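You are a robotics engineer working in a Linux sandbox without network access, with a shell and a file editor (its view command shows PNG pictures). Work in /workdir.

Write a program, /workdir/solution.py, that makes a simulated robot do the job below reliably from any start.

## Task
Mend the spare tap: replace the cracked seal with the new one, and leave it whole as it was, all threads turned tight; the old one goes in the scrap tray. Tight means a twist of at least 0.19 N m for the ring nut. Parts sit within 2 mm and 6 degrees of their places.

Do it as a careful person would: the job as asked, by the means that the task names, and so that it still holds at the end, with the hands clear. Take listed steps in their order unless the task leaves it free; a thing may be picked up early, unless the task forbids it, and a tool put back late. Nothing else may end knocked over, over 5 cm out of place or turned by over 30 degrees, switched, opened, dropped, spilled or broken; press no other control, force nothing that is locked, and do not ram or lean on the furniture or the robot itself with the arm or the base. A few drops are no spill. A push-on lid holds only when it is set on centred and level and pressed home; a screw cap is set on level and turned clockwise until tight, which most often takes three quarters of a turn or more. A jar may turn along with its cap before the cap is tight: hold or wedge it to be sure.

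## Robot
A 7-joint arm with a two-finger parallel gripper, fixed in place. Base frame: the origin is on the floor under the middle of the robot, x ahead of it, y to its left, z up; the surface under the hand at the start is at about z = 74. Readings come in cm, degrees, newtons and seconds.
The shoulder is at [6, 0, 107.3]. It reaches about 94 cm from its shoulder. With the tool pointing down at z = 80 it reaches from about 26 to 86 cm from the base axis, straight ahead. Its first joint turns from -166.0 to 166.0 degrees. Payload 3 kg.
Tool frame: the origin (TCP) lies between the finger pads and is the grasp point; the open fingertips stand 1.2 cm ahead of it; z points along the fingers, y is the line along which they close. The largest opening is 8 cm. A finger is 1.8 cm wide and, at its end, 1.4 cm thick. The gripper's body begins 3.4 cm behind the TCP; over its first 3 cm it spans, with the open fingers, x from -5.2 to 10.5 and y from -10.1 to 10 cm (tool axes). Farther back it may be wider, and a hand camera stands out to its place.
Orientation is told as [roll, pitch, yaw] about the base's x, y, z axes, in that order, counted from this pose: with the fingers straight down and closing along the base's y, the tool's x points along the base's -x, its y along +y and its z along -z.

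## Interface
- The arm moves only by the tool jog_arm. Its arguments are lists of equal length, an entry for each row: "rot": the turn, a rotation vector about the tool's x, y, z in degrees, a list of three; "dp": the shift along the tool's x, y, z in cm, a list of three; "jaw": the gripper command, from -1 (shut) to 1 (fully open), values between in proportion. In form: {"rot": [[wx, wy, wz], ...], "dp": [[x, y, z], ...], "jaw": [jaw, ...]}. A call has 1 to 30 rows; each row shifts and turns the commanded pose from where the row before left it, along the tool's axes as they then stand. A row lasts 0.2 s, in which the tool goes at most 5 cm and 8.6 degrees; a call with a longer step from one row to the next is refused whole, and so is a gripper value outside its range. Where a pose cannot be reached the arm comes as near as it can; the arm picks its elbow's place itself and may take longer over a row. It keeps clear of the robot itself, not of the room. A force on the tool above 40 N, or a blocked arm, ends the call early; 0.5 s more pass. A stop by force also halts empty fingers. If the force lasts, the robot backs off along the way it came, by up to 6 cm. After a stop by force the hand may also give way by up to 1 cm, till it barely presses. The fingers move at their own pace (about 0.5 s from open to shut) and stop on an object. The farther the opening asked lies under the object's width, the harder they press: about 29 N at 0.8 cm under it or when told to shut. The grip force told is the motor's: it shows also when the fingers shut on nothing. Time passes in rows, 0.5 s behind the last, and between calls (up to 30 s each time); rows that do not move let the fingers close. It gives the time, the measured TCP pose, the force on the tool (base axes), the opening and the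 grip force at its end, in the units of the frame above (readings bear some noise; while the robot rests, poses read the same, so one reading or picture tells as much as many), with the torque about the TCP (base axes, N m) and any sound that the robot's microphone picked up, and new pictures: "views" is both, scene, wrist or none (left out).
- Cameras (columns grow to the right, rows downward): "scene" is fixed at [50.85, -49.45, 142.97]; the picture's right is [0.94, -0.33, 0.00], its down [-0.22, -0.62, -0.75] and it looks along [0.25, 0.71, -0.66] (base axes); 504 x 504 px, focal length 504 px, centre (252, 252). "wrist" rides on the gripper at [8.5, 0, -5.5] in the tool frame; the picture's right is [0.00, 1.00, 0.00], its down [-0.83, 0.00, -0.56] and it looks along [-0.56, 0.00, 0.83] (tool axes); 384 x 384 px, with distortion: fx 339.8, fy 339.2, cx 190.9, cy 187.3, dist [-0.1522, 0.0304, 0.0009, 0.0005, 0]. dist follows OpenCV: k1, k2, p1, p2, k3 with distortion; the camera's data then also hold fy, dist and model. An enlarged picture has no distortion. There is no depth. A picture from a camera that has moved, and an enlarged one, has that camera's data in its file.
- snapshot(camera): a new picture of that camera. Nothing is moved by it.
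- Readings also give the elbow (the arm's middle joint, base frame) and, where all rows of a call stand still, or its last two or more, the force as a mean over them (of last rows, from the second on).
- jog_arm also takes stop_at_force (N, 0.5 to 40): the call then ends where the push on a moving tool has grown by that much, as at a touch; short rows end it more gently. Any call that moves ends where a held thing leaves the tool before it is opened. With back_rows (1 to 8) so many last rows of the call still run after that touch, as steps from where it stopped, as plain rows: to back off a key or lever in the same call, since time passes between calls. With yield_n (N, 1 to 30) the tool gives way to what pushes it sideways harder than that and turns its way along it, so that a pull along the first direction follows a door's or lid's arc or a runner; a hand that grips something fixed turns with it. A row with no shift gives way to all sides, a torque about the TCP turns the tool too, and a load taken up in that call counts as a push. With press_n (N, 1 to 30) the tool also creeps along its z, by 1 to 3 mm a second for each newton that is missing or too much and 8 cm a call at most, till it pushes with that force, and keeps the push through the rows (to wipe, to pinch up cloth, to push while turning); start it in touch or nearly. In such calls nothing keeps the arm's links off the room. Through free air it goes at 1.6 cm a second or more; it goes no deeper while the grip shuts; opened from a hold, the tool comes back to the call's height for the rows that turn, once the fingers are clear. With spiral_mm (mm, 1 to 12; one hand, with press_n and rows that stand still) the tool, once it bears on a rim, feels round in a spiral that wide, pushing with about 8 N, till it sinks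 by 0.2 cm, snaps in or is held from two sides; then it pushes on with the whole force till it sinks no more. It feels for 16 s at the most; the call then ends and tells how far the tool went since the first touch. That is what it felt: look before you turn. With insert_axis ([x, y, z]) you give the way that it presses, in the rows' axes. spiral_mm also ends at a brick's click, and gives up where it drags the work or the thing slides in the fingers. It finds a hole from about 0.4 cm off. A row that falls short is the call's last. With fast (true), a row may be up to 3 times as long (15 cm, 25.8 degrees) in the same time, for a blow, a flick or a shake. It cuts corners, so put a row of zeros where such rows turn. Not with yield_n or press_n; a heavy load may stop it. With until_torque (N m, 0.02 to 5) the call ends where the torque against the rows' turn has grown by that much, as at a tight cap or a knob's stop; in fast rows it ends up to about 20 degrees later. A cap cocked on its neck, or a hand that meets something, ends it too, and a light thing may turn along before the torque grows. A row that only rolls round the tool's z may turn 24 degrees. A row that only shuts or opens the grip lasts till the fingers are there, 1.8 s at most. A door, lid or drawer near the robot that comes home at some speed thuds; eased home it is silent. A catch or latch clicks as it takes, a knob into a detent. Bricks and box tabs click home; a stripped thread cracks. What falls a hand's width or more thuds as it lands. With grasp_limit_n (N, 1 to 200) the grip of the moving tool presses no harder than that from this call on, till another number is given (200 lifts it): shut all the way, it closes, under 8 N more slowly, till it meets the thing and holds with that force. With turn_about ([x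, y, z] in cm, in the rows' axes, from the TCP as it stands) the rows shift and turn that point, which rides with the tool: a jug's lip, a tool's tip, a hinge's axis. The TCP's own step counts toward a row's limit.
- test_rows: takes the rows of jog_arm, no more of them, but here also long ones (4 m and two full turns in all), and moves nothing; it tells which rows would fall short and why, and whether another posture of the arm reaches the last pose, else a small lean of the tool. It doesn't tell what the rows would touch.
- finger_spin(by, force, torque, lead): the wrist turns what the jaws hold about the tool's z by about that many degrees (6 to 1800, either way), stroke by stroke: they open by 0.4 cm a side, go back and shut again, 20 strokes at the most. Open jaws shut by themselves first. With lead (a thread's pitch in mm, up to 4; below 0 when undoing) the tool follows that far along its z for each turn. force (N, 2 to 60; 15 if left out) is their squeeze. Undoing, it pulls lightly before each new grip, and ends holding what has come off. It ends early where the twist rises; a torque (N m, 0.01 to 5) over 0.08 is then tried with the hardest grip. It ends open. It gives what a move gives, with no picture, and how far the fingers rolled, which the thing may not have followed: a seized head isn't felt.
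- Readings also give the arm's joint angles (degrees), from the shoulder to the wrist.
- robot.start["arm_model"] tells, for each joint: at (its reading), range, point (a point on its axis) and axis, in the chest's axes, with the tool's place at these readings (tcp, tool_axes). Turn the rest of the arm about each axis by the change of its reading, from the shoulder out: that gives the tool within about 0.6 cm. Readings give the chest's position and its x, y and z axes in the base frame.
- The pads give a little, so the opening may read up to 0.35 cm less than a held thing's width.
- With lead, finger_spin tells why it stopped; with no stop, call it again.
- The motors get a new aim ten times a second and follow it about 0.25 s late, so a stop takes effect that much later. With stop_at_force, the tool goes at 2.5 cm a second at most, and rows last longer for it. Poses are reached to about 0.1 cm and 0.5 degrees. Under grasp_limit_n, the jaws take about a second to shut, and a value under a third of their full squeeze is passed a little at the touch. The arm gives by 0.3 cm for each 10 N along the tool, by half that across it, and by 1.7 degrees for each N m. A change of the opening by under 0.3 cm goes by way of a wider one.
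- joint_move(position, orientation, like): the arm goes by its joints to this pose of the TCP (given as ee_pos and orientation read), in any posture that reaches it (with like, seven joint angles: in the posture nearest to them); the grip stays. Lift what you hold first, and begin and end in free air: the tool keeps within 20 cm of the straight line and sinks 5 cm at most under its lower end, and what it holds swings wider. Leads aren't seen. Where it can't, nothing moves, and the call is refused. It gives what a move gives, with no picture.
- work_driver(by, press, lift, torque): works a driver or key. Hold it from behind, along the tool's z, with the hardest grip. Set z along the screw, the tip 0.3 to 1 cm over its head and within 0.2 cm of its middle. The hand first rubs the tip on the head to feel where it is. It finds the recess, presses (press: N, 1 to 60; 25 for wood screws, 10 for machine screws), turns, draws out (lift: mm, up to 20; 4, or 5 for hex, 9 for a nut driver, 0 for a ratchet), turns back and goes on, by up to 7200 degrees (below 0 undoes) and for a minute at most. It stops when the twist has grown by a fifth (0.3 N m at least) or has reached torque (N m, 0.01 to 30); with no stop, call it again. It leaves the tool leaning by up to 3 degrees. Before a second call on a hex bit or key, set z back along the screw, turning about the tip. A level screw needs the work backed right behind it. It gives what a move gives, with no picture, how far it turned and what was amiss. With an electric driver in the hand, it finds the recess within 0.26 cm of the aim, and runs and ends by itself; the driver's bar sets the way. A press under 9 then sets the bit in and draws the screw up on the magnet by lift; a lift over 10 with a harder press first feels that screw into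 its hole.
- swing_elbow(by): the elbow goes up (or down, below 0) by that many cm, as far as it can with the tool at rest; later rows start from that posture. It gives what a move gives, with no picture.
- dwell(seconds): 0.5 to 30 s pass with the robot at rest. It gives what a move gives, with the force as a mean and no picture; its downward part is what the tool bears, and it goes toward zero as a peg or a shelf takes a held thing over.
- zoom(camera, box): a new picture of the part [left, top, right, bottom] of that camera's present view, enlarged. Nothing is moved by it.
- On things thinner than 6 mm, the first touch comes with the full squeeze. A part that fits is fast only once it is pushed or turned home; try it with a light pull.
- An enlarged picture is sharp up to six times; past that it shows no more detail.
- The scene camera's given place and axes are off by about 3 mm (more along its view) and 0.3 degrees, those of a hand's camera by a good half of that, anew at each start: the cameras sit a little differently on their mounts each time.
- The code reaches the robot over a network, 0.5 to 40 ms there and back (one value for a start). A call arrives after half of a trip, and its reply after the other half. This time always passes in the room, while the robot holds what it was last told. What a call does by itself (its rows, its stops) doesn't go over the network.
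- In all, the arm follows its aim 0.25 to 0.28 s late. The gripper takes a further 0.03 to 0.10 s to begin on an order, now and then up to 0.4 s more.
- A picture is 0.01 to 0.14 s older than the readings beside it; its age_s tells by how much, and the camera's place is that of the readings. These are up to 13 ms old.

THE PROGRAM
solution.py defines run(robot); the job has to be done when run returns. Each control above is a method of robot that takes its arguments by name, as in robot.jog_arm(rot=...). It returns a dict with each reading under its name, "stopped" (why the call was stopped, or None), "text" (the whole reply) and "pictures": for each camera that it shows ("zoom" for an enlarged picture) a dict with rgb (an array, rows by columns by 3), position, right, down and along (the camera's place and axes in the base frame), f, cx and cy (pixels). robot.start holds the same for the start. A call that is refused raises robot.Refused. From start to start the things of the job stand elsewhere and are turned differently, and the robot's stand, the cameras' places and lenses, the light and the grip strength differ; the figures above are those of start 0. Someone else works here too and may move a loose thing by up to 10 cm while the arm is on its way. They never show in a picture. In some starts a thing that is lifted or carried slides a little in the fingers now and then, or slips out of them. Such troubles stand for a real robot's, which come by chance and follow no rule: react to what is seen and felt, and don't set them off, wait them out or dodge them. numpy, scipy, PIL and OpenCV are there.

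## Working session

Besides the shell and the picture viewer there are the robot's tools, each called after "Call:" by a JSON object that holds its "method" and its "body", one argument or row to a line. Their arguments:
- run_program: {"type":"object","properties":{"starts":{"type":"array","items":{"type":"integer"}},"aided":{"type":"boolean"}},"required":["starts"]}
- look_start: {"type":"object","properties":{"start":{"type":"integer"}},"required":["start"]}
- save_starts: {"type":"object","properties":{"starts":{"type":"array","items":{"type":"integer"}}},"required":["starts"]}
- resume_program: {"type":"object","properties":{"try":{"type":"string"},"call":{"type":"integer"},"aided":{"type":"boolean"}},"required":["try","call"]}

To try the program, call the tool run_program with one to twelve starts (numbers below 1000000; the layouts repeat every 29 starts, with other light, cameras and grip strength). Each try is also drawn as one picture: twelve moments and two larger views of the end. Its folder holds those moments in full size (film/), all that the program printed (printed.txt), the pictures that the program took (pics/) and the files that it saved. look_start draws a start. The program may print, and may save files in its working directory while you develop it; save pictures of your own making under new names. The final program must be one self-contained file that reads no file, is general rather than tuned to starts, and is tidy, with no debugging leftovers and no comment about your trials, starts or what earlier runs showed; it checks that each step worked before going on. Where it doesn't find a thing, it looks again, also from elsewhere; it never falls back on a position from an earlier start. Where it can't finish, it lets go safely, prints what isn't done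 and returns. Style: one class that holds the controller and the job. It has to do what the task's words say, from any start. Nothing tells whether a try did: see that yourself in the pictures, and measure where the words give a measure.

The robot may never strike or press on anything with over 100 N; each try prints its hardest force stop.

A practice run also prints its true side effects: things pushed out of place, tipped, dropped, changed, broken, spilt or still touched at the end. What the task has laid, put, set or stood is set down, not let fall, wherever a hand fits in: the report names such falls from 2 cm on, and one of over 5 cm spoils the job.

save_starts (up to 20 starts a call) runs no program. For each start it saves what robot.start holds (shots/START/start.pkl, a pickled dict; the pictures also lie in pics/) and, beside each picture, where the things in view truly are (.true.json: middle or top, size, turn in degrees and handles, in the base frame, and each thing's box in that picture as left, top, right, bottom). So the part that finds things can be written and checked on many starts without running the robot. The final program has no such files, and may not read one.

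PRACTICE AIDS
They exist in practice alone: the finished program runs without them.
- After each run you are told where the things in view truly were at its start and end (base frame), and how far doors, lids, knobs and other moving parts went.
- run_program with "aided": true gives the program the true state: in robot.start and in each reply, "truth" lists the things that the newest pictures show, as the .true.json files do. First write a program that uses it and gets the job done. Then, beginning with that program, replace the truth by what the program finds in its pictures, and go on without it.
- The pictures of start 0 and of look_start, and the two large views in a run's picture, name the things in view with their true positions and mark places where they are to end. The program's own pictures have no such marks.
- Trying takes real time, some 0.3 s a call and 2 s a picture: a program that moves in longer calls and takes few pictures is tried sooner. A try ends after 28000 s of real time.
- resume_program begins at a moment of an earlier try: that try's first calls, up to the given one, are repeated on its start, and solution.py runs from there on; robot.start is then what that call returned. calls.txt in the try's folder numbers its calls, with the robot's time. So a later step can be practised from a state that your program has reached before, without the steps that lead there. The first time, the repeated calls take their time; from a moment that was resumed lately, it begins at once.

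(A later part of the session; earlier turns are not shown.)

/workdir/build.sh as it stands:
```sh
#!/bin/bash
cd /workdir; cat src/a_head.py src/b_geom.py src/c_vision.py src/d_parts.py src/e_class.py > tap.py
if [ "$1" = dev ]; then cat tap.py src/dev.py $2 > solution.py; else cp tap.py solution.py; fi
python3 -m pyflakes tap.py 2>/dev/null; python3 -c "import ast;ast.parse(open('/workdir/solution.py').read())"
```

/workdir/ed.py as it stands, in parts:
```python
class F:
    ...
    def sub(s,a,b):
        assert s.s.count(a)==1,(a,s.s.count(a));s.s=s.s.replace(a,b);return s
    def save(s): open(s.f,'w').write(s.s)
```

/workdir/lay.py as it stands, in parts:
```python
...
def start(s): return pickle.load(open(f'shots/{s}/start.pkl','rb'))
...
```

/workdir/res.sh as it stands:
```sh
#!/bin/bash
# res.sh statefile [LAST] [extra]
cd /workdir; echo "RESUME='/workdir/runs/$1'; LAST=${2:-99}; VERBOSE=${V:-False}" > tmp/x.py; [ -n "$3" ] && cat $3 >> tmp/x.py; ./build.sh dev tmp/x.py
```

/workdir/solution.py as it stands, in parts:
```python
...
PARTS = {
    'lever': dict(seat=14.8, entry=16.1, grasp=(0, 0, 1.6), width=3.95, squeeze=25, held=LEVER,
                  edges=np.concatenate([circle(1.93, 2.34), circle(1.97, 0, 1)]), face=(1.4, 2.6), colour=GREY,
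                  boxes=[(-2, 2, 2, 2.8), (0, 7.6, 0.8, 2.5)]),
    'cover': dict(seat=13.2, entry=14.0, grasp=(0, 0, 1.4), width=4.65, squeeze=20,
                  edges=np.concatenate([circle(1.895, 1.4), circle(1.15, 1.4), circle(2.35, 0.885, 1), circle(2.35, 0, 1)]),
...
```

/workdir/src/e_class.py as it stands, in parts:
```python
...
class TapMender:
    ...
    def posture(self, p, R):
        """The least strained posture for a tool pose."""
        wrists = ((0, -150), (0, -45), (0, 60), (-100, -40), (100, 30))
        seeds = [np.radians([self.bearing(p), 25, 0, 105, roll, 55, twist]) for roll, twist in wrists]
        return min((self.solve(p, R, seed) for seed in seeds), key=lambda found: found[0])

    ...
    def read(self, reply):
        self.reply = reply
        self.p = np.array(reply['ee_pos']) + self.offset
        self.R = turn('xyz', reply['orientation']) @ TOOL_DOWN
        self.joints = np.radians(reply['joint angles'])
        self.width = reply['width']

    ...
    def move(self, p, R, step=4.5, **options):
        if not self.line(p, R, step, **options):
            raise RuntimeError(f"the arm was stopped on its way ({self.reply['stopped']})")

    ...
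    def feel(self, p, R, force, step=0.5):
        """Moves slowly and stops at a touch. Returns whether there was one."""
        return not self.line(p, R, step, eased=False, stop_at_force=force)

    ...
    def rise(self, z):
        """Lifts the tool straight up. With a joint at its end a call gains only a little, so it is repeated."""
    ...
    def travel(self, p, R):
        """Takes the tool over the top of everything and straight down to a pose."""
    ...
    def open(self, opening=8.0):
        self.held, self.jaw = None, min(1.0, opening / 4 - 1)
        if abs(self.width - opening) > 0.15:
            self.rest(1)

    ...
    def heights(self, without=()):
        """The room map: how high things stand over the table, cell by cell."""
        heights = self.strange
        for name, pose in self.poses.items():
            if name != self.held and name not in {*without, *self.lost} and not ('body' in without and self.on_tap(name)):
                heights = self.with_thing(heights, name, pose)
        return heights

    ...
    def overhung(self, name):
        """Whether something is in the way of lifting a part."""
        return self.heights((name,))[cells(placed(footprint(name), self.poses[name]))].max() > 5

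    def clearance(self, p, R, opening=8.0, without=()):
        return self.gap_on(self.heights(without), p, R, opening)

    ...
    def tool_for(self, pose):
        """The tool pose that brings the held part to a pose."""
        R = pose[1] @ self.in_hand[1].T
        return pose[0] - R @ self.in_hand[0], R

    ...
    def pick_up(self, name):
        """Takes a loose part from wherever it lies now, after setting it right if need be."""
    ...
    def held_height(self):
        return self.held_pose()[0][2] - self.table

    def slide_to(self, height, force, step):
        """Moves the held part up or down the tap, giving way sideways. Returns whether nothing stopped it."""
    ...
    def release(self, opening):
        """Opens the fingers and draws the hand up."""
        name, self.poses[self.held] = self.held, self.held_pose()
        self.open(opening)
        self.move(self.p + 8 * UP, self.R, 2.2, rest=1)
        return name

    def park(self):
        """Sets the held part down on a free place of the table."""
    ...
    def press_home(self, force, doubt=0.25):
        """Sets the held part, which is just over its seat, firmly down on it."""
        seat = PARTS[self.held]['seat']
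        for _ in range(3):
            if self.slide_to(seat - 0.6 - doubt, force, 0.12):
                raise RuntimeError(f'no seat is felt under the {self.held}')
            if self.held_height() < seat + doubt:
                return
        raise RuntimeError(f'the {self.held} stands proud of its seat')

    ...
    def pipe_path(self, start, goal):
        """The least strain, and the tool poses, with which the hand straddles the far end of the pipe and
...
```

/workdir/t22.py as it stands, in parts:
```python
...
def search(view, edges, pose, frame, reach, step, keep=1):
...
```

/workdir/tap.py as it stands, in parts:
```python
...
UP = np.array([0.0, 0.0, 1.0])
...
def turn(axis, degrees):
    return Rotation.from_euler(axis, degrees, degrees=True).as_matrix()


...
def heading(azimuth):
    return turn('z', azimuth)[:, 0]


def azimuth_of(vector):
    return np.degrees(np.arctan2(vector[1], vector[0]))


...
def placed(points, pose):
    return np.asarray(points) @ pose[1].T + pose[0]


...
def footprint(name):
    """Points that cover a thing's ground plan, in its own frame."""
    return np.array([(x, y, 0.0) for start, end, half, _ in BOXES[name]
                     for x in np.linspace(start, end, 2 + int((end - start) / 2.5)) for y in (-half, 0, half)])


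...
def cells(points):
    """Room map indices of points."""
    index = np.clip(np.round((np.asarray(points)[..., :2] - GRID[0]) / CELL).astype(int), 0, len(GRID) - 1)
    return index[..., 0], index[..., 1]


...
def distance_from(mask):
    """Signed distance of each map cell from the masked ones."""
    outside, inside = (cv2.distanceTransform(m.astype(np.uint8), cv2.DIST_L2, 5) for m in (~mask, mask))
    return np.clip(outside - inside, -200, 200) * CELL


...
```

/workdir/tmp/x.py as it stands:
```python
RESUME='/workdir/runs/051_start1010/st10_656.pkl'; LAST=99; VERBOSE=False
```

```bash
cd /workdir && awk '$1>=380 && $1<=500' runs/053_start1026/log.txt | sed -E 's/  +/ /g' | grep -v -e ' fit o' -e turn_nut | cut -c1-200
```

```text
 382.6 give_way True [16.06 65.68 84.75] F [0.05, 0.76, 0.2] 
 384.8 STOP [16.04 65.67 83.23] [-0.3, 0.6, 0.1] [0.0, 0.02, -0.01] 4.99 stopped in row 8: the force on the tool changed by as much as was aske
 385.9 give_way False [16.04 65.67 83.27] F [-0.28, -0.15, -0.42] 
 386.9 STOP [16.04 65.66 83.2 ] [-0.7, 1.3, -0.5] [0.01, 0.01, -0.01] 4.99 stopped in row 3: the force on the tool changed by as much as was aske
 388.1 give_way False [16.05 65.66 83.24] F [-0.61, 1.05, -0.8] 
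 389.9 STOP [16.04 65.67 82.67] [-0.1, 0.8, -0.8] [0.03, 0.0, 0.0] 4.99 stopped in row 7: the force on the tool changed by as much as was aske
 391.0 give_way False [16.05 65.68 82.7 ] F [-0.32, -0.05, -0.35] 
 392.9 STOP [16.05 65.67 82.05] [-0.2, 0.8, -0.5] [0.02, 0.0, 0.03] 4.99 stopped in row 7: the force on the tool changed by as much as was aske
 394.0 give_way False [16.04 65.67 82.06] F [-0.37, 0.33, -0.77] 
 394.0 !! press_home RuntimeError('the new seal stands proud of its seat')
 394.0 !! fit_new_seal RuntimeError('the new seal stands proud of its seat')
 398.9 parking_place ('[ 2.64 68.13 75.13] az -144.2', 'clear 2.5') 
 404.9 measure_hold new seal {} [-1.14 -0. 1.25] pitch 63.1 w 4.99 -> [ 2.61 68.04 81.18] TRUE [2.9, 68.2, 81.7] yaw 158.0 tilt 20 [80.1, 83.4] 
 410.4 STOP [ 2.8 68.2 76.76] [0.5, -0.6, 0.6] [0.03, 0.0, -0.02] 4.99 stopped in row 8: the force on the tool changed by as much as was aske
 413.2 release new seal [ 2.69 68.12 75.08] 
 413.2 confirm new seal True [ 2.46 67.94 74.03] az -144.2 TRUE [2.6, 67.9, 74.5] yaw 160.0 tilt 0 [74.0, 75.0] 
 416.0 clear_hand [2.4s]
 420.0 inspect_tap [16.63 66.13 74.03] az 166.6 TRUE [16.8, 66.2, 82.2] yaw -104.0 tilt 0 [74.0, 90.4] 
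 421.4 inspect_tap [16.63 66.13 74.03] az 166.6 TRUE [16.8, 66.2, 82.2] yaw -104.0 tilt 0 [74.0, 90.4] 
 432.6 confirm new seal True [ 2.41 67.94 74.03] az -144.2 TRUE [2.6, 67.9, 74.5] yaw 160.0 tilt 0 [74.0, 75.0] 
 441.1 grasp new seal err [0.01 0.04 0.02] F [-0.5, 0.3, -0.6] [-1.07 0. 1.33] pitch 44.8 w 5.02 q [97, 47, -2, 101, -92, 31, -49] clear 3.1 
 447.8 measure_hold new seal {} [-1.14 -0.03 1.34] pitch 44.7 w 5.02 -> [16.53 66.17 92.47] TRUE [16.7, 66.2, 93.0] yaw 147.0 tilt 0 [92.5, 93.5] 
 459.4 give_way False [16.57 66.07 86.63] F [0.09, 0.08, -0.07] 
 460.8 lower_onto_tap [16.61 66.16 83.62] F [0.4, -0.6, 0.3] q [88, 33, -5, 110, -82, 30, -59] 
 469.3 give_way False [16.03 65.76 85.22] F [0.21, -0.28, -0.03] 
 473.9 STOP [16.03 65.77 80.69] [-0.3, -0.3, -0.5] [0.03, 0.01, -0.02] 5.06 stopped in row 4: the force on the tool changed by as much as was aske
 475.0 give_way False [16.04 65.78 80.71] F [0.34, -0.34, -0.34] 
 475.0 press_home [16.55 66.19 79.14] F [-0.3, -0.5, -0.1] 
 477.8 release new seal [16.55 66.19 79.14] 
 483.4 inspect_tap [16.65 66.12 74.03] az 166.7 TRUE [16.8, 66.2, 82.2] yaw -104.0 tilt 0 [74.0, 90.4] 
 483.4 seen_on_tap new seal True [16.65 66.14 78.64] az 166.7 dz 0.11 TRUE [16.7, 66.2, 79.0] yaw 146.0 tilt 0 [78.5, 79.5] 
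 483.4 fit_new_seal ===== [5.3s]
 488.4 swing_over FAILED 
 494.3 confirm spout True [ 4.65 80.06 74.03] az -174.7 TRUE [-1.4, 79.3, 77.2] yaw -83.0 tilt 0 [74.0, 80.4] 
```

```bash
cd /workdir && ./res.sh 053_start1024/st11_613.pkl 99 && echo ok
```

```text
ok
```

Call:
{"method": "resume_program", "body": {
  "try": "053_start1024",
  "call": 613,
  "aided": true
}}

```text
start 1024: the program ran to its end; ended at 1592 s after 335 calls; force stops 1, the hardest at 40 N; side effects: mt spout on the floor; mt worn was dropped, not set down; picture: runs/054_start1024/film.png
truly, at the start (base frame, cm): tap body middle [66.9, 21.6, 82.2], turned -72.0 degrees; new seal middle [50.2, 6.6, 74.5], turned -101.0 degrees; tap spout middle [61.0, 19.7, 82.7], turned -72.0 degrees; glide ring middle [66.8, 21.6, 85.0], turned -72.0 degrees; cover ring middle [66.9, 21.6, 87.9], turned -72.0 degrees; tap lever middle [64.2, 20.8, 90.0], turned -72.0 degrees; ring nut middle [66.9, 21.6, 86.4], turned -72.0 degrees; cracked seal middle [66.9, 21.6, 79.0], turned -72.0 degrees; scrap top [66.8, -4.0, 74.4], turned -126.0 degrees
truly, at the end (base frame, cm): tap body middle [66.9, 21.6, 82.2], turned -72.0 degrees; new seal middle [66.8, 21.7, 79.0], turned -140.0 degrees; glide ring middle [55.9, 57.4, 74.5], turned 124.0 degrees; cover ring middle [60.7, 37.6, 74.7], turned -66.0 degrees; tap lever middle [64.2, 20.8, 90.0], turned -72.0 degrees; ring nut middle [66.9, 21.6, 86.4], turned -103.0 degrees; cracked seal middle [58.7, 5.3, 74.5], turned -91.0 degrees; scrap top [66.9, -4.0, 74.4], turned -126.0 degrees; scrap tray middle [66.9, -4.0, 75.2], turned -126.0 degrees; leaflet middle [93.4, 16.6, 87.3], turned -96.0 degrees
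Trying to put back the lever: the spout does not swivel
Trying to put back the lever: the hand met something on its way down to the lever
Trying to put back the lever: the lever left the fingers
Trying to put back the lever: the spout does not swivel
Trying to put back the lever: the spout does not swivel
Not done: put back the lever; see that the spout points to the front
```

```bash
cd /workdir && cat > tmp/under2.py <<'E'
_done = set()
_po, _sw = Dev.put_on, Dev.swivel
def _put(s, name):
    rng = np.random.default_rng(int(s.robot.start['pictures']['scene']['rgb'].sum()))
    if name == 'lever' and 'a' not in _done:
        _done.add('a')
        o, a = s.poses['body']; az = azimuth_of(a[:, 0])
        for side in rng.permutation([-1, 1]):
            if s.pipe_path(0, -65 * side)[0] > 1: continue
            ax = turn('z', az - side * rng.uniform(75, 115)); sp = o + rng.uniform(10, 13) * heading(az) - rng.uniform(5.5, 6.8) * ax[:, 0]
            if distance_from(s.heights(('spout', name)) > 0)[cells(placed(footprint(name), (sp, ax)))].min() < 0.3: continue
            _sw(s, -65 * side); s.pick_up(name)
            p, R = s.tool_for((sp, ax)); L('UNDER', sp, s.clearance(p, R), s.posture(p, R)[0])
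            if s.clearance(p, R) < 0 or s.posture(p, R)[0] > 1: s.park()
            else:
                s.travel(p + 18 * UP, R); s.move(p + UP, R); s.feel(p - UP, R, 3, 0.15); s.release(s.width + 1); s.rise(s.table + 23)
            _sw(s, 0); L('OVERHUNG', s.overhung(name))
            break
    _po(s, name)
    if name == 'lever' and 'b' not in _done:
        _done.add('b')
        if s.swivelled: _sw(s, 0); s.swivelled = False
        _sw(s, rng.choice([-1, 1]) * rng.uniform(14, 30)); s.poses['spout'] = s.poses['spout'][0], s.poses['body'][1]; L('KNOCKED')
Dev.put_on = _put
E
ls runs/053_start10{25,27,30,32,33}/st11*; ./res.sh $(cd runs; ls 053_start1025/st11* | sort -t_ -k3 -n | head -1) 99 tmp/under2.py
```

```text
runs/053_start1025/st11_377.pkl
runs/053_start1025/st11_407.pkl
runs/053_start1027/st11_389.pkl
runs/053_start1027/st11_422.pkl
runs/053_start1030/st11_383.pkl
runs/053_start1030/st11_414.pkl
runs/053_start1032/st11_376.pkl
runs/053_start1032/st11_415.pkl
runs/053_start1033/st11_392.pkl
runs/053_start1033/st11_420.pkl
```

```bash
cd /workdir && ./build.sh dev tmp/under2.py
```

```text
(no output)
```

Call:
{"method": "run_program", "body": {
  "starts": [1036,1037,1038,1039,1040,1041,1042,1043],
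  "aided": true
}}

```text
start 1036: the program ran to its end; ended at 843 s after 517 calls; force stops 0; side effects: none; picture: runs/055_start1036/film.png
truly, at the start (base frame, cm): tap body middle [77.6, -2.5, 82.2], turned -89.0 degrees; new seal middle [65.7, 7.3, 74.5], turned 8.0 degrees; tap spout middle [71.4, -2.7, 82.7], turned -89.0 degrees; glide ring middle [77.6, -2.5, 85.0], turned -89.0 degrees; cover ring middle [77.6, -2.5, 87.9], turned -89.0 degrees; tap lever middle [74.9, -2.6, 90.0], turned -89.0 degrees; ring nut middle [77.6, -2.5, 86.4], turned -89.0 degrees; cracked seal middle [77.6, -2.5, 79.0], turned -89.0 degrees; scrap top [63.1, -27.5, 74.4], turned 135.0 degrees; scrap tray middle [63.1, -27.5, 75.2], turned 135.0 degrees; soap bottle middle [65.0, -44.0, 79.4], turned -90.0 degrees; pump collar middle [56.0, -47.0, 75.4], turned -90.0 degrees
truly, at the end (base frame, cm): tap body middle [77.6, -2.5, 82.2], turned -89.0 degrees; new seal middle [77.6, -2.5, 79.0], turned -3.0 degrees; tap spout middle [71.4, -2.7, 82.7], turned -89.0 degrees; glide ring middle [77.6, -2.5, 85.0], turned -89.0 degrees; cover ring middle [77.7, -2.4, 87.9], turned -88.0 degrees; tap lever middle [74.9, -2.5, 90.0], turned -89.0 degrees; ring nut middle [77.6, -2.5, 86.4], turned -74.0 degrees; cracked seal middle [63.0, -26.9, 74.9], turned -97.0 degrees; scrap top [63.1, -27.5, 74.4], turned 135.0 degrees; leaflet middle [97.5, 2.2, 87.3], turned -95.0 degrees; scrap tray middle [63.1, -27.5, 75.2], turned 135.0 degrees
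The tap is whole again with its new seal, and the old seal lies in the tray.

start 1037: the program ran to its end; ended at 845 s after 533 calls; force stops 0; side effects: none; picture: runs/055_start1037/film.png
truly, at the start (base frame, cm): tap body middle [69.6, 19.3, 82.2], turned -89.0 degrees; new seal middle [57.7, -12.9, 74.5], turned -78.0 degrees; tap spout middle [63.4, 19.3, 82.7], turned -89.0 degrees; glide ring middle [69.5, 19.3, 85.0], turned -89.0 degrees; cover ring middle [69.6, 19.3, 87.9], turned -89.0 degrees; tap lever middle [66.8, 19.3, 90.0], turned -89.0 degrees; ring nut middle [69.6, 19.3, 86.4], turned -89.0 degrees; cracked seal middle [69.6, 19.3, 79.0], turned -89.0 degrees; scrap top [67.6, -0.7, 74.4], turned -5.0 degrees
truly, at the end (base frame, cm): tap body middle [69.6, 19.3, 82.2], turned -89.0 degrees; new seal middle [69.6, 19.3, 79.0], turned -136.0 degrees; tap spout middle [63.4, 19.2, 82.7], turned -89.0 degrees; glide ring middle [69.6, 19.3, 85.0], turned -89.0 degrees; cover ring middle [69.7, 19.3, 87.9], turned -89.0 degrees; tap lever middle [66.8, 19.3, 90.0], turned -89.0 degrees; ring nut middle [69.6, 19.3, 86.4], turned 140.0 degrees; cracked seal middle [67.1, -0.1, 74.9], turned -107.0 degrees; scrap top [67.6, -0.7, 74.4], turned -5.0 degrees; scrap tray middle [67.6, -0.7, 75.2], turned -5.0 degrees; leaflet middle [94.6, 14.4, 87.3], turned -88.0 degrees
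The tap is whole again with its new seal, and the old seal lies in the tray.

start 1038: the program ran to its end; ended at 834 s after 541 calls; force stops 0; side effects: none; picture: runs/055_start1038/film.png
truly, at the start (base frame, cm): tap body middle [38.8, 57.0, 82.2], turned -63.0 degrees; new seal middle [56.6, 32.9, 74.5], turned 91.0 degrees; tap spout middle [33.3, 54.1, 82.7], turned -63.0 degrees; glide ring middle [38.7, 57.0, 85.0], turned -63.0 degrees; cover ring middle [38.8, 57.0, 87.9], turned -63.0 degrees; tap lever middle [36.3, 55.7, 90.0], turned -63.0 degrees; ring nut middle [38.8, 57.0, 86.4], turned -63.0 degrees; cracked seal middle [38.8, 57.0, 79.0], turned -63.0 degrees; scrap top [60.2, 51.1, 74.4], turned -62.0 degrees
truly, at the end (base frame, cm): tap body middle [38.8, 57.0, 82.2], turned -63.0 degrees; new seal middle [38.7, 57.0, 79.0], turned 96.0 degrees; tap spout middle [33.3, 54.1, 82.7], turned -62.0 degrees; glide ring middle [38.7, 57.0, 85.0], turned -62.0 degrees; cover ring middle [38.8, 57.0, 87.9], turned -63.0 degrees; tap lever middle [36.3, 55.7, 90.0], turned -63.0 degrees; ring nut middle [38.8, 57.0, 86.4], turned -88.0 degrees; cracked seal middle [59.5, 50.7, 74.9], turned -47.0 degrees; scrap top [60.3, 51.1, 74.4], turned -62.0 degrees; scrap tray middle [60.3, 51.1, 75.2], turned -62.0 degrees
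Trying to put back the nut: the fingers shut to 0.0 cm instead of on the nut
The tap is whole again with its new seal, and the old seal lies in the tray.

start 1039: the program ran to its end; ended at 730 s after 467 calls; force stops 0; side effects: none; picture: runs/055_start1039/film.png
truly, at the start (base frame, cm): tap body middle [63.4, 22.2, 82.2], turned -174.0 degrees; new seal middle [59.0, -11.7, 74.5], turned -4.0 degrees; tap spout middle [62.7, 28.4, 82.7], turned -174.0 degrees; glide ring middle [63.4, 22.3, 85.0], turned -174.0 degrees; cover ring middle [63.4, 22.2, 87.9], turned -174.0 degrees; tap lever middle [63.1, 25.0, 90.0], turned -174.0 degrees; ring nut middle [63.4, 22.2, 86.4], turned -174.0 degrees; cracked seal middle [63.4, 22.2, 79.0], turned -174.0 degrees; scrap top [70.2, 0.1, 74.4], turned -97.0 degrees
truly, at the end (base frame, cm): tap body middle [63.4, 22.2, 82.2], turned -174.0 degrees; new seal middle [63.4, 22.3, 79.0], turned 26.0 degrees; tap spout middle [62.8, 28.4, 82.7], turned -174.0 degrees; glide ring middle [63.4, 22.3, 85.0], turned -174.0 degrees; cover ring middle [63.4, 22.1, 87.9], turned -173.0 degrees; tap lever middle [63.1, 25.0, 90.0], turned -174.0 degrees; ring nut middle [63.4, 22.2, 86.4], turned -155.0 degrees; cracked seal middle [69.7, 0.5, 74.9], turned -166.0 degrees; scrap top [70.2, 0.1, 74.4], turned -97.0 degrees; scrap tray middle [70.2, 0.1, 75.2], turned -97.0 degrees
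The tap is whole again with its new seal, and the old seal lies in the tray.

start 1040: the program ran to its end; ended at 881 s after 572 calls; force stops 0; side effects: none; picture: runs/055_start1040/film.png
truly, at the start (base frame, cm): tap body middle [79.6, 28.3, 82.2], turned -100.0 degrees; new seal middle [65.2, -1.9, 74.5], turned -138.0 degrees; tap spout middle [73.5, 29.4, 82.7], turned -100.0 degrees; glide ring middle [79.5, 28.3, 85.0], turned -100.0 degrees; cover ring middle [79.6, 28.3, 87.9], turned -100.0 degrees; tap lever middle [76.8, 28.8, 90.0], turned -100.0 degrees; ring nut middle [79.6, 28.3, 86.4], turned -100.0 degrees; cracked seal middle [79.6, 28.3, 79.0], turned -100.0 degrees; scrap top [56.8, 18.6, 74.4], turned -177.0 degrees
truly, at the end (base frame, cm): tap body middle [79.6, 28.3, 82.2], turned -100.0 degrees; new seal middle [79.5, 28.3, 79.0], turned -106.0 degrees; tap spout middle [73.5, 29.4, 82.7], turned -100.0 degrees; glide ring middle [79.5, 28.4, 85.0], turned -100.0 degrees; cover ring middle [79.6, 28.3, 87.9], turned -100.0 degrees; tap lever middle [76.9, 28.8, 90.0], turned -100.0 degrees; ring nut middle [79.6, 28.3, 86.4], turned 113.0 degrees; cracked seal middle [56.2, 18.9, 74.9], turned -98.0 degrees; scrap top [56.8, 18.6, 74.4], turned -177.0 degrees; scrap tray middle [56.8, 18.6, 75.2], turned -177.0 degrees; leaflet middle [101.5, 20.2, 87.3], turned -97.0 degrees
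Trying to fit the new seal: the new seal stands proud of its seat
The tap is whole again with its new seal, and the old seal lies in the tray.

start 1041: the program ran to its end; ended at 885 s after 576 calls; force stops 0; side effects: none; picture: runs/055_start1041/film.png
truly, at the start (base frame, cm): tap body middle [63.9, 22.0, 82.2], turned -116.0 degrees; new seal middle [49.8, 10.1, 74.5], turned 82.0 degrees; tap spout middle [58.4, 24.7, 82.7], turned -116.0 degrees; glide ring middle [63.9, 22.0, 85.0], turned -116.0 degrees; cover ring middle [63.9, 22.0, 87.9], turned -116.0 degrees; tap lever middle [61.4, 23.2, 90.0], turned -116.0 degrees; ring nut middle [63.9, 22.0, 86.4], turned -116.0 degrees; cracked seal middle [63.9, 22.0, 79.0], turned -116.0 degrees; scrap top [61.9, -5.7, 74.4], turned -103.0 degrees; pump collar middle [51.0, -32.0, 75.4], turned -90.0 degrees; soap bottle middle [60.0, -29.0, 79.4], turned -90.0 degrees; scrap tray middle [61.9, -5.7, 75.2], turned -103.0 degrees
truly, at the end (base frame, cm): tap body middle [63.9, 22.0, 82.2], turned -116.0 degrees; new seal middle [63.9, 22.0, 79.0], turned 85.0 degrees; tap spout middle [58.3, 24.7, 82.7], turned -116.0 degrees; glide ring middle [63.8, 22.0, 85.0], turned -116.0 degrees; cover ring middle [64.0, 22.0, 87.9], turned -117.0 degrees; tap lever middle [61.4, 23.2, 90.0], turned -116.0 degrees; ring nut middle [63.9, 22.0, 86.4], turned -132.0 degrees; cracked seal middle [61.6, -5.2, 74.9], turned -125.0 degrees; scrap top [61.9, -5.7, 74.4], turned -103.0 degrees; leaflet middle [89.1, 11.1, 87.3], turned -86.0 degrees; scrap tray middle [61.9, -5.7, 75.2], turned -103.0 degrees
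Trying to put back the nut: the fingers shut to 0.0 cm instead of on the nut
The tap is whole again with its new seal, and the old seal lies in the tray.

start 1042: the program ran to its end; ended at 781 s after 511 calls; force stops 0; side effects: none; picture: runs/055_start1042/film.png
truly, at the start (base frame, cm): tap body middle [69.0, 18.7, 82.2], turned -91.0 degrees; new seal middle [57.0, 20.0, 74.5], turned -116.0 degrees; tap spout middle [62.8, 18.8, 82.7], turned -91.0 degrees; glide ring middle [69.0, 18.7, 85.0], turned -91.0 degrees; cover ring middle [69.0, 18.7, 87.9], turned -91.0 degrees; tap lever middle [66.3, 18.8, 90.0], turned -91.0 degrees; ring nut middle [69.0, 18.7, 86.4], turned -91.0 degrees; cracked seal middle [69.0, 18.7, 79.0], turned -91.0 degrees; scrap top [58.8, -0.9, 74.4], turned -59.0 degrees
truly, at the end (base frame, cm): tap body middle [69.0, 18.7, 82.2], turned -91.0 degrees; new seal middle [69.0, 18.7, 79.0], turned -144.0 degrees; tap spout middle [62.8, 18.8, 82.7], turned -91.0 degrees; glide ring middle [69.0, 18.8, 85.0], turned -91.0 degrees; cover ring middle [69.0, 18.7, 87.9], turned -91.0 degrees; tap lever middle [66.3, 18.8, 90.0], turned -91.0 degrees; ring nut middle [69.0, 18.7, 86.4], turned -175.0 degrees; cracked seal middle [58.5, -0.6, 74.9], turned -94.0 degrees; scrap top [58.9, -0.9, 74.4], turned -59.0 degrees; scrap tray middle [58.9, -0.9, 75.2], turned -59.0 degrees; leaflet middle [93.2, 4.6, 87.3], turned -77.0 degrees
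The tap is whole again with its new seal, and the old seal lies in the tray.

start 1043: the program ran to its end; ended at 861 s after 534 calls; force stops 0; side effects: none; picture: runs/055_start1043/film.png
truly, at the start (base frame, cm): tap body middle [23.6, 66.7, 82.2], turned -64.0 degrees; new seal middle [46.0, 72.1, 74.5], turned -27.0 degrees; tap spout middle [18.0, 64.0, 82.7], turned -64.0 degrees; glide ring middle [23.5, 66.7, 85.0], turned -64.0 degrees; cover ring middle [23.6, 66.7, 87.9], turned -64.0 degrees; tap lever middle [21.1, 65.5, 90.0], turned -64.0 degrees; ring nut middle [23.6, 66.7, 86.4], turned -64.0 degrees; cracked seal middle [23.6, 66.7, 79.0], turned -64.0 degrees; scrap top [42.2, 56.0, 74.4], turned -64.0 degrees
truly, at the end (base frame, cm): tap body middle [23.6, 66.7, 82.2], turned -64.0 degrees; new seal middle [23.5, 66.7, 79.0], turned -61.0 degrees; tap spout middle [17.9, 64.1, 82.7], turned -64.0 degrees; glide ring middle [23.5, 66.7, 85.0], turned -64.0 degrees; cover ring middle [23.6, 66.8, 87.9], turned -64.0 degrees; tap lever middle [21.0, 65.6, 90.0], turned -64.0 degrees; ring nut middle [23.6, 66.7, 86.4], turned -125.0 degrees; cracked seal middle [41.5, 55.8, 74.9], turned -66.0 degrees; scrap tray middle [42.2, 56.0, 75.2], turned -64.0 degrees
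The tap is whole again with its new seal, and the old seal lies in the tray.
```

```bash
cd /workdir; for s in 1036 1037 1038 1039 1040 1041 1042 1043; do echo "== $s"; grep -E 'UNDER|OVERHUNG|KNOCKED| swivel|move_aside|!!|SHORT|FAILED' runs/055_start$s/log.txt | sed -E 's/  +/ /g; s/TRUE \[[^]]*\]//; s/ tilt.*//' | cut -c1-100 | tr '\n' ';' ; echo; done
```

```text
== 1036
 618.0 swivel 65 now 64.6  yaw -23.0; 631.0 UNDER [65.13 2.52 74. ] 1.0 0.002826286966907971; 683.1 swivel 0 now 0.1  yaw -89.0; 683.1 OVERHUNG True; 723.4 swivel 67 now 67.0  yaw -21.0; 723.4 swivel_from True [1.6s]; 723.4 move_aside lever [10.7s]; 793.8 swivel 0 now -0.3  yaw -89.0; 817.7 swivel 29 now 28.8  yaw -59.0; 817.7 KNOCKED; 842.0 swivel 0 now -0.2  yaw -89.0;
== 1037
 611.3 swivel 65 now 58.7  yaw -31.0; 622.7 UNDER [56.38 25.2 73.98] 1.5 0.003414491222624642; 672.1 swivel 0 now -1.2  yaw -91.0; 672.1 OVERHUNG True; 723.2 swivel 66 now 58.8  yaw -31.0; 723.2 swivel_from True [1.7s]; 723.2 move_aside lever [10.7s]; 788.7 swivel 0 now -0.6  yaw -89.0; 815.7 swivel 16 now 16.0  yaw -73.0; 815.7 KNOCKED; 844.0 swivel 0 now -0.2  yaw -89.0;
== 1038
 458.9 !! grasp RuntimeError('the fingers shut to 0.0 cm instead of on the nut'); 458.9 !! put_on RuntimeError('the fingers shut to 0.0 cm instead of on the nut'); 677.3 swivel -65 now -66.7  yaw -128.0; 695.1 UNDER [32.43 46.96 74.02] -1.59845 0.35806783470755443; 744.5 swivel 0 now 1.5  yaw -63.0; 744.5 OVERHUNG False; 806.4 swivel -21 now -18.8  yaw -84.0; 806.4 KNOCKED; 833.2 swivel 0 now 1.8  yaw -62.0;
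== 1039
 592.5 swivel 65 now 65.3  yaw -109.0; 605.1 UNDER [67.97 34.31 74.03] -1.0 0.01003433816496739; 649.2 swivel 0 now -0.8  yaw -174.0; 649.2 OVERHUNG False; 707.6 swivel -18 now -19.2  yaw 168.0; 707.6 KNOCKED; 728.6 swivel 0 now 2.0  yaw -174.0;
== 1040
 395.1 !! press_home RuntimeError('the new seal stands proud of its seat'); 395.1 !! fit_new_seal RuntimeError('the new seal stands proud of its seat'); 731.4 swivel 65 now 64.5  yaw -34.0; 743.9 UNDER [69.4 35.89 73.94] -1.0 0.01287121789622473; 790.6 swivel 0 now -0.2  yaw -101.0; 790.6 OVERHUNG False; 852.6 swivel -20 now -21.6  yaw -120.0; 852.6 KNOCKED; 880.1 swivel 0 now 0.0  yaw -100.0;
== 1041
 429.4 !! grasp RuntimeError('the fingers shut to 0.0 cm instead of on the nut'); 429.4 !! put_on RuntimeError('the fingers shut to 0.0 cm instead of on the nut'); 638.4 swivel 65 now 64.6  yaw -51.0; 652.1 UNDER [55.59 32.44 74. ] 0.5 0.002043800704222192; 714.2 swivel 0 now 1.1  yaw -117.0; 714.2 OVERHUNG True; 754.8 swivel 64 now 62.3  yaw -52.0; 754.8 swivel_from True [1.9s]; 754.8 move_aside lever [10.4s]; 837.3 swivel 0 now 0.1  yaw -116.0; 860.4 swivel 18 now 18.6  yaw -98.0; 860.4 KNOCKED; 883.8 swivel 0 now 1.8  yaw -116.0;
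== 1042
 629.5 swivel 65 now 64.0  yaw -30.0; 643.9 UNDER [58.42 25.49 73.98] -1.0 0.002170898902267529; 690.6 swivel 0 now 0.2  yaw -92.0; 690.6 OVERHUNG False; 752.6 swivel -21 now -22.3  yaw -111.0; 752.6 KNOCKED; 779.7 swivel 0 now -0.6  yaw -91.0;
== 1043
 650.5 swivel 65 now 64.5  yaw 1.0; 699.0 swivel -5 now -5.4  yaw -69.0; 699.0 swivel_from True [2.1s]; 699.0 move_aside lever [13.3s]; 712.2 UNDER [ 9.25 66.81 74.03] -1.4 0.009022280736594907; 771.0 swivel 0 now -0.7  yaw -64.0; 771.0 OVERHUNG False; 808.7 swivel 0 now -2.9  yaw -64.0; 833.9 swivel -29 now -28.6  yaw -93.0; 833.9 KNOCKED; 859.5 swivel 0 now -1.3  yaw -64.0;
```

```bash
cd /workdir && grep -B22 -m1 'press_home RuntimeError' runs/055_start1040/log.txt | sed -E 's/  +/ /g' | grep -v ' fit o' | cut -c1-150; echo; grep -B22 -m1 'press_home RuntimeError' runs/053_start1026/log.txt | sed -E 's/  +/ /g' | grep -v ' fit o' | cut -c1-150 | head -14; grep -l "new seal stands proud" runs/0[345]*/printed.txt | wc -l; ls -d runs/0[345]* | wc -l
```

```text
 322.6 inspect_tap [79.58 28.4 73.94] az 169.9 TRUE [79.6, 28.3, 82.2] yaw -100.0 tilt 0 [74.0, 90.4] 
 331.7 confirm new seal True [65.28 -1.82 73.94] az 0.0 TRUE [65.2, -1.9, 74.5] yaw -138.0 tilt 0 [74.0, 75.0] 
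 337.2 grasp new seal err [0.04 0. 0.02] F [-0.3, 0.9, -0.1] [-1.08 0. 1.33] pitch 45.1 w 5.04 q [5, 38, -3, 118, -104, 32, -33] clear 3.8 
 345.9 measure_hold new seal {} [-1.07 -0. 1.3 ] pitch 45.5 w 5.04 -> [79.5 28.44 92.23] TRUE [79.5, 28.4, 92.8] yaw -116.0 tilt 0 [92.3, 93.3] 
 356.1 STOP [79.42 28.54 86.98] [0.1, 1.1, 0.0] [-0.01, 0.0, 0.02] 5.04 stopped in row 13: the force on the tool changed by as much as was ask
 357.2 give_way False [79.42 28.53 86.99] F [0.01, 0.3, -0.21] 
 358.7 measure_hold new seal {} [-1.06 0.01 1.32] pitch 42.4 w 5.04 -> [79.54 28.41 87.33] TRUE [79.5, 28.4, 87.9] yaw -116.0 tilt 3 [87.2, 88.6] 
 367.0 give_way False [79.45 28.4 86.44] F [-0.17, 0.15, 0.09] 
 368.3 lower_onto_tap [79.54 28.4 83.5 ] F [0.8, -1.1, 0.7] q [17, 51, 9, 82, -72, 37, -79] 
 382.4 give_way True [78.96 28.68 84.89] F [0.62, -0.76, 0.49] 
 384.4 STOP [79.03 28.68 83.31] [-0.5, -0.5, 0.6] [0.01, 0.01, 0.02] 5.05 stopped in row 8: the force on the tool changed by as much as was aske
 385.5 give_way False [79.02 28.68 83.3 ] F [-0.27, 0.1, -0.13] 
 388.6 STOP [79.03 28.69 82.02] [-0.1, -0.1, -0.8] [0.01, -0.02, -0.04] 5.05 stopped in row 13: the force on the tool changed by as much as was ask
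 389.7 give_way False [79.03 28.69 82.02] F [-0.17, -0.12, -0.07] 
 390.9 STOP [79.01 28.69 81.9 ] [0.0, -0.3, 1.5] [-0.02, -0.01, 0.02] 5.05 stopped in row 3: the force on the tool changed by as much as was aske
 392.0 give_way False [79.01 28.69 81.9 ] F [-0.06, -0.23, -0.11] 
 394.0 STOP [79. 28.66 81.38] [1.1, 0.4, -0.8] [0.0, 0.03, -0.02] 5.05 stopped in row 7: the force on the tool changed by as much as was aske
 395.1 give_way False [78.99 28.66 81.37] F [0.05, -0.08, -0.07] 
 395.1 !! press_home RuntimeError('the new seal stands proud of its seat')

 329.4 inspect_tap [16.64 66.13 74.03] az 166.6 TRUE [16.8, 66.2, 82.2] yaw -104.0 tilt 0 [74.0, 90.4] 
 338.2 confirm new seal True [28.52 51.53 74.03] az 0.0 TRUE [28.7, 51.5, 74.5] yaw 141.0 tilt 0 [74.0, 75.0] 
 343.0 grasp new seal err [-0.01 0.02 -0.03] F [-1.0, 0.6, 0.6] [-1.01 0. 1.32] pitch 44.9 w 5.00 q [70, 35, 1, 123, -107, 35, -31] clear 4.0 
 350.1 measure_hold new seal {} [-1.09 -0.02 1.31] pitch 46.0 w 5.00 -> [16.54 66.07 92.41] TRUE [16.7, 66.1, 93.0] yaw 156.0 tilt 0 [92.5, 93.5] 
 360.2 give_way False [16.5 66.06 86.55] F [-0.51, -0.48, -0.56] 
 361.4 STOP [16.46 66.04 86.3 ] [-1.1, -0.8, 0.6] [0.01, 0.0, 0.03] 5.0 stopped in row 4: the force on the tool changed by as much as was aske
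 362.5 give_way False [16.46 66.04 86.31] F [-0.37, -0.56, -0.62] 
 364.3 measure_hold new seal {} [-1.09 -0.03 1.26] pitch 51.8 w 5.00 -> [16.63 66.21 87.51] TRUE [16.8, 66.3, 88.0] yaw 157.0 tilt 6 [87.2, 88.9] 
 370.6 give_way False [16.35 65.95 86.65] F [-0.17, 0.03, -0.24] 
 371.9 lower_onto_tap [16.61 66.08 83.55] F [0.4, 0.5, -0.7] q [80, 34, 7, 111, -97, 40, -48] [1.5s]
 382.6 give_way True [16.06 65.68 84.75] F [0.05, 0.76, 0.2] 
 384.8 STOP [16.04 65.67 83.23] [-0.3, 0.6, 0.1] [0.0, 0.02, -0.01] 4.99 stopped in row 8: the force on the tool changed by as much as was aske
 385.9 give_way False [16.04 65.67 83.27] F [-0.28, -0.15, -0.42] 
 386.9 STOP [16.04 65.66 83.2 ] [-0.7, 1.3, -0.5] [0.01, 0.01, -0.01] 4.99 stopped in row 3: the force on the tool changed by as much as was aske
3
141
```

```bash
cd /workdir && cat > tmp/e.py <<'E'
from ed import F
f = F('e_class.py')
f.sub("""        seat = PARTS[self.held]['seat']
        for _ in range(3):
            if self.slide_to(seat - 0.6 - doubt, force, 0.12):
                raise RuntimeError(f'no seat is felt under the {self.held}')
            if self.held_height() < seat + doubt:
                return
""", """        seat, in_vain = PARTS[self.held]['seat'], 0
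        while in_vain < 3:
            before = self.held_height()
            if self.slide_to(seat - 0.6 - doubt, force, 0.12):
                raise RuntimeError(f'no seat is felt under the {self.held}')
            if self.held_height() < seat + doubt:
                return
            in_vain += self.held_height() > before - 0.2
""")
f.save()
E
PYTHONPATH=.:$PYTHONPATH python3 tmp/e.py && ./build.sh && cp -r src src_v6 && python3 - <<'E'
import ast,re
src=open('/workdir/solution.py').read(); t=ast.parse(src)
names=[n.name for n in ast.walk(t) if isinstance(n,(ast.FunctionDef,ast.ClassDef))]
for n in t.body:
    if isinstance(n,ast.Assign):
        for x in ast.walk(n.targets[0]):
            if isinstance(x,ast.Name): names.append(x.id)
print('unused:',[n for n in names if len(re.findall(r'\b'+n+r'\b',src))<2])
attrs=set(re.findall(r'self\.(\w+)',src)); print('once:',[a for a in attrs if len(re.findall(r'\b'+a+r'\b',src))<2])
print(len(src.splitlines()), max(map(len,src.splitlines())))
for i,l in enumerate(src.splitlines(),1):
    if re.search(r'truth|pickle|open\(\'|imwrite|trial|\brun \d|start \d|debug|TODO|print\(',l): print(i,l)
E
md5sum solution.py
```

```text
unused: ['run', '__init__']
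once: []
1861 136
242     trials = np.r_[np.zeros((1, 6)), np.random.default_rng(0).normal(size=(50 * np.count_nonzero(spread), 6)) * spread]
244         poses = displaced(pose, LEVEL, trials * shrink)
476 def footprint(name):
837         return self.heights((name,))[cells(placed(footprint(name), self.poses[name]))].max() > 5
949         option, spot = self.roomy_place([(abs(swing) / 80, placed(footprint(self.held), pose), [self.tool_for(pose)])
1439         name, plan = self.held, np.concatenate([placed(footprint(self.held), pose) for pose in poses])
1558         sweep = placed(footprint(name), (origin + radius * forth, turn_about(np.cross(UP, forth), 90) @ axes))
1822             print(f'While emptying the hand: {trouble}')
1851                     print(f'Trying to {words}: {trouble}')
1854                 print('Not done: ' + '; '.join(words for words, _ in steps[index:]))
1857         print('The tap is whole again with its new seal, and the old seal lies in the tray.')
115582fc6b00cce90181b55b263bc98d  solution.py
```

```bash
cd /workdir && sed -i 's/\btrials\b/changes/g' src/c_vision.py && ./build.sh && rm -rf src_v6 && cp -r src src_v6 && sed -n '/^def polish/,/return scores.max/p' solution.py && md5sum solution.py && tail -5 solution.py
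```

```text
def polish(views, edges, pose, spread):
    """Climbs from a pose to the best match nearby; spread is how far each coordinate may be off.
    Returns the score and the pose."""
    changes = np.r_[np.zeros((1, 6)), np.random.default_rng(0).normal(size=(50 * np.count_nonzero(spread), 6)) * spread]
    for shrink in 0.75 ** np.arange(9):
        poses = displaced(pose, LEVEL, changes * shrink)
        scores = match(views, edges, poses, max(0.1, 0.5 * shrink))
        pose = poses[0][scores.argmax()], poses[1][scores.argmax()]
    return scores.max(), pose
885cb1fc5d40eb32af27b2272dbf091c  solution.py
        print('The tap is whole again with its new seal, and the old seal lies in the tray.')


def run(robot):
    TapMender(robot).work()
```

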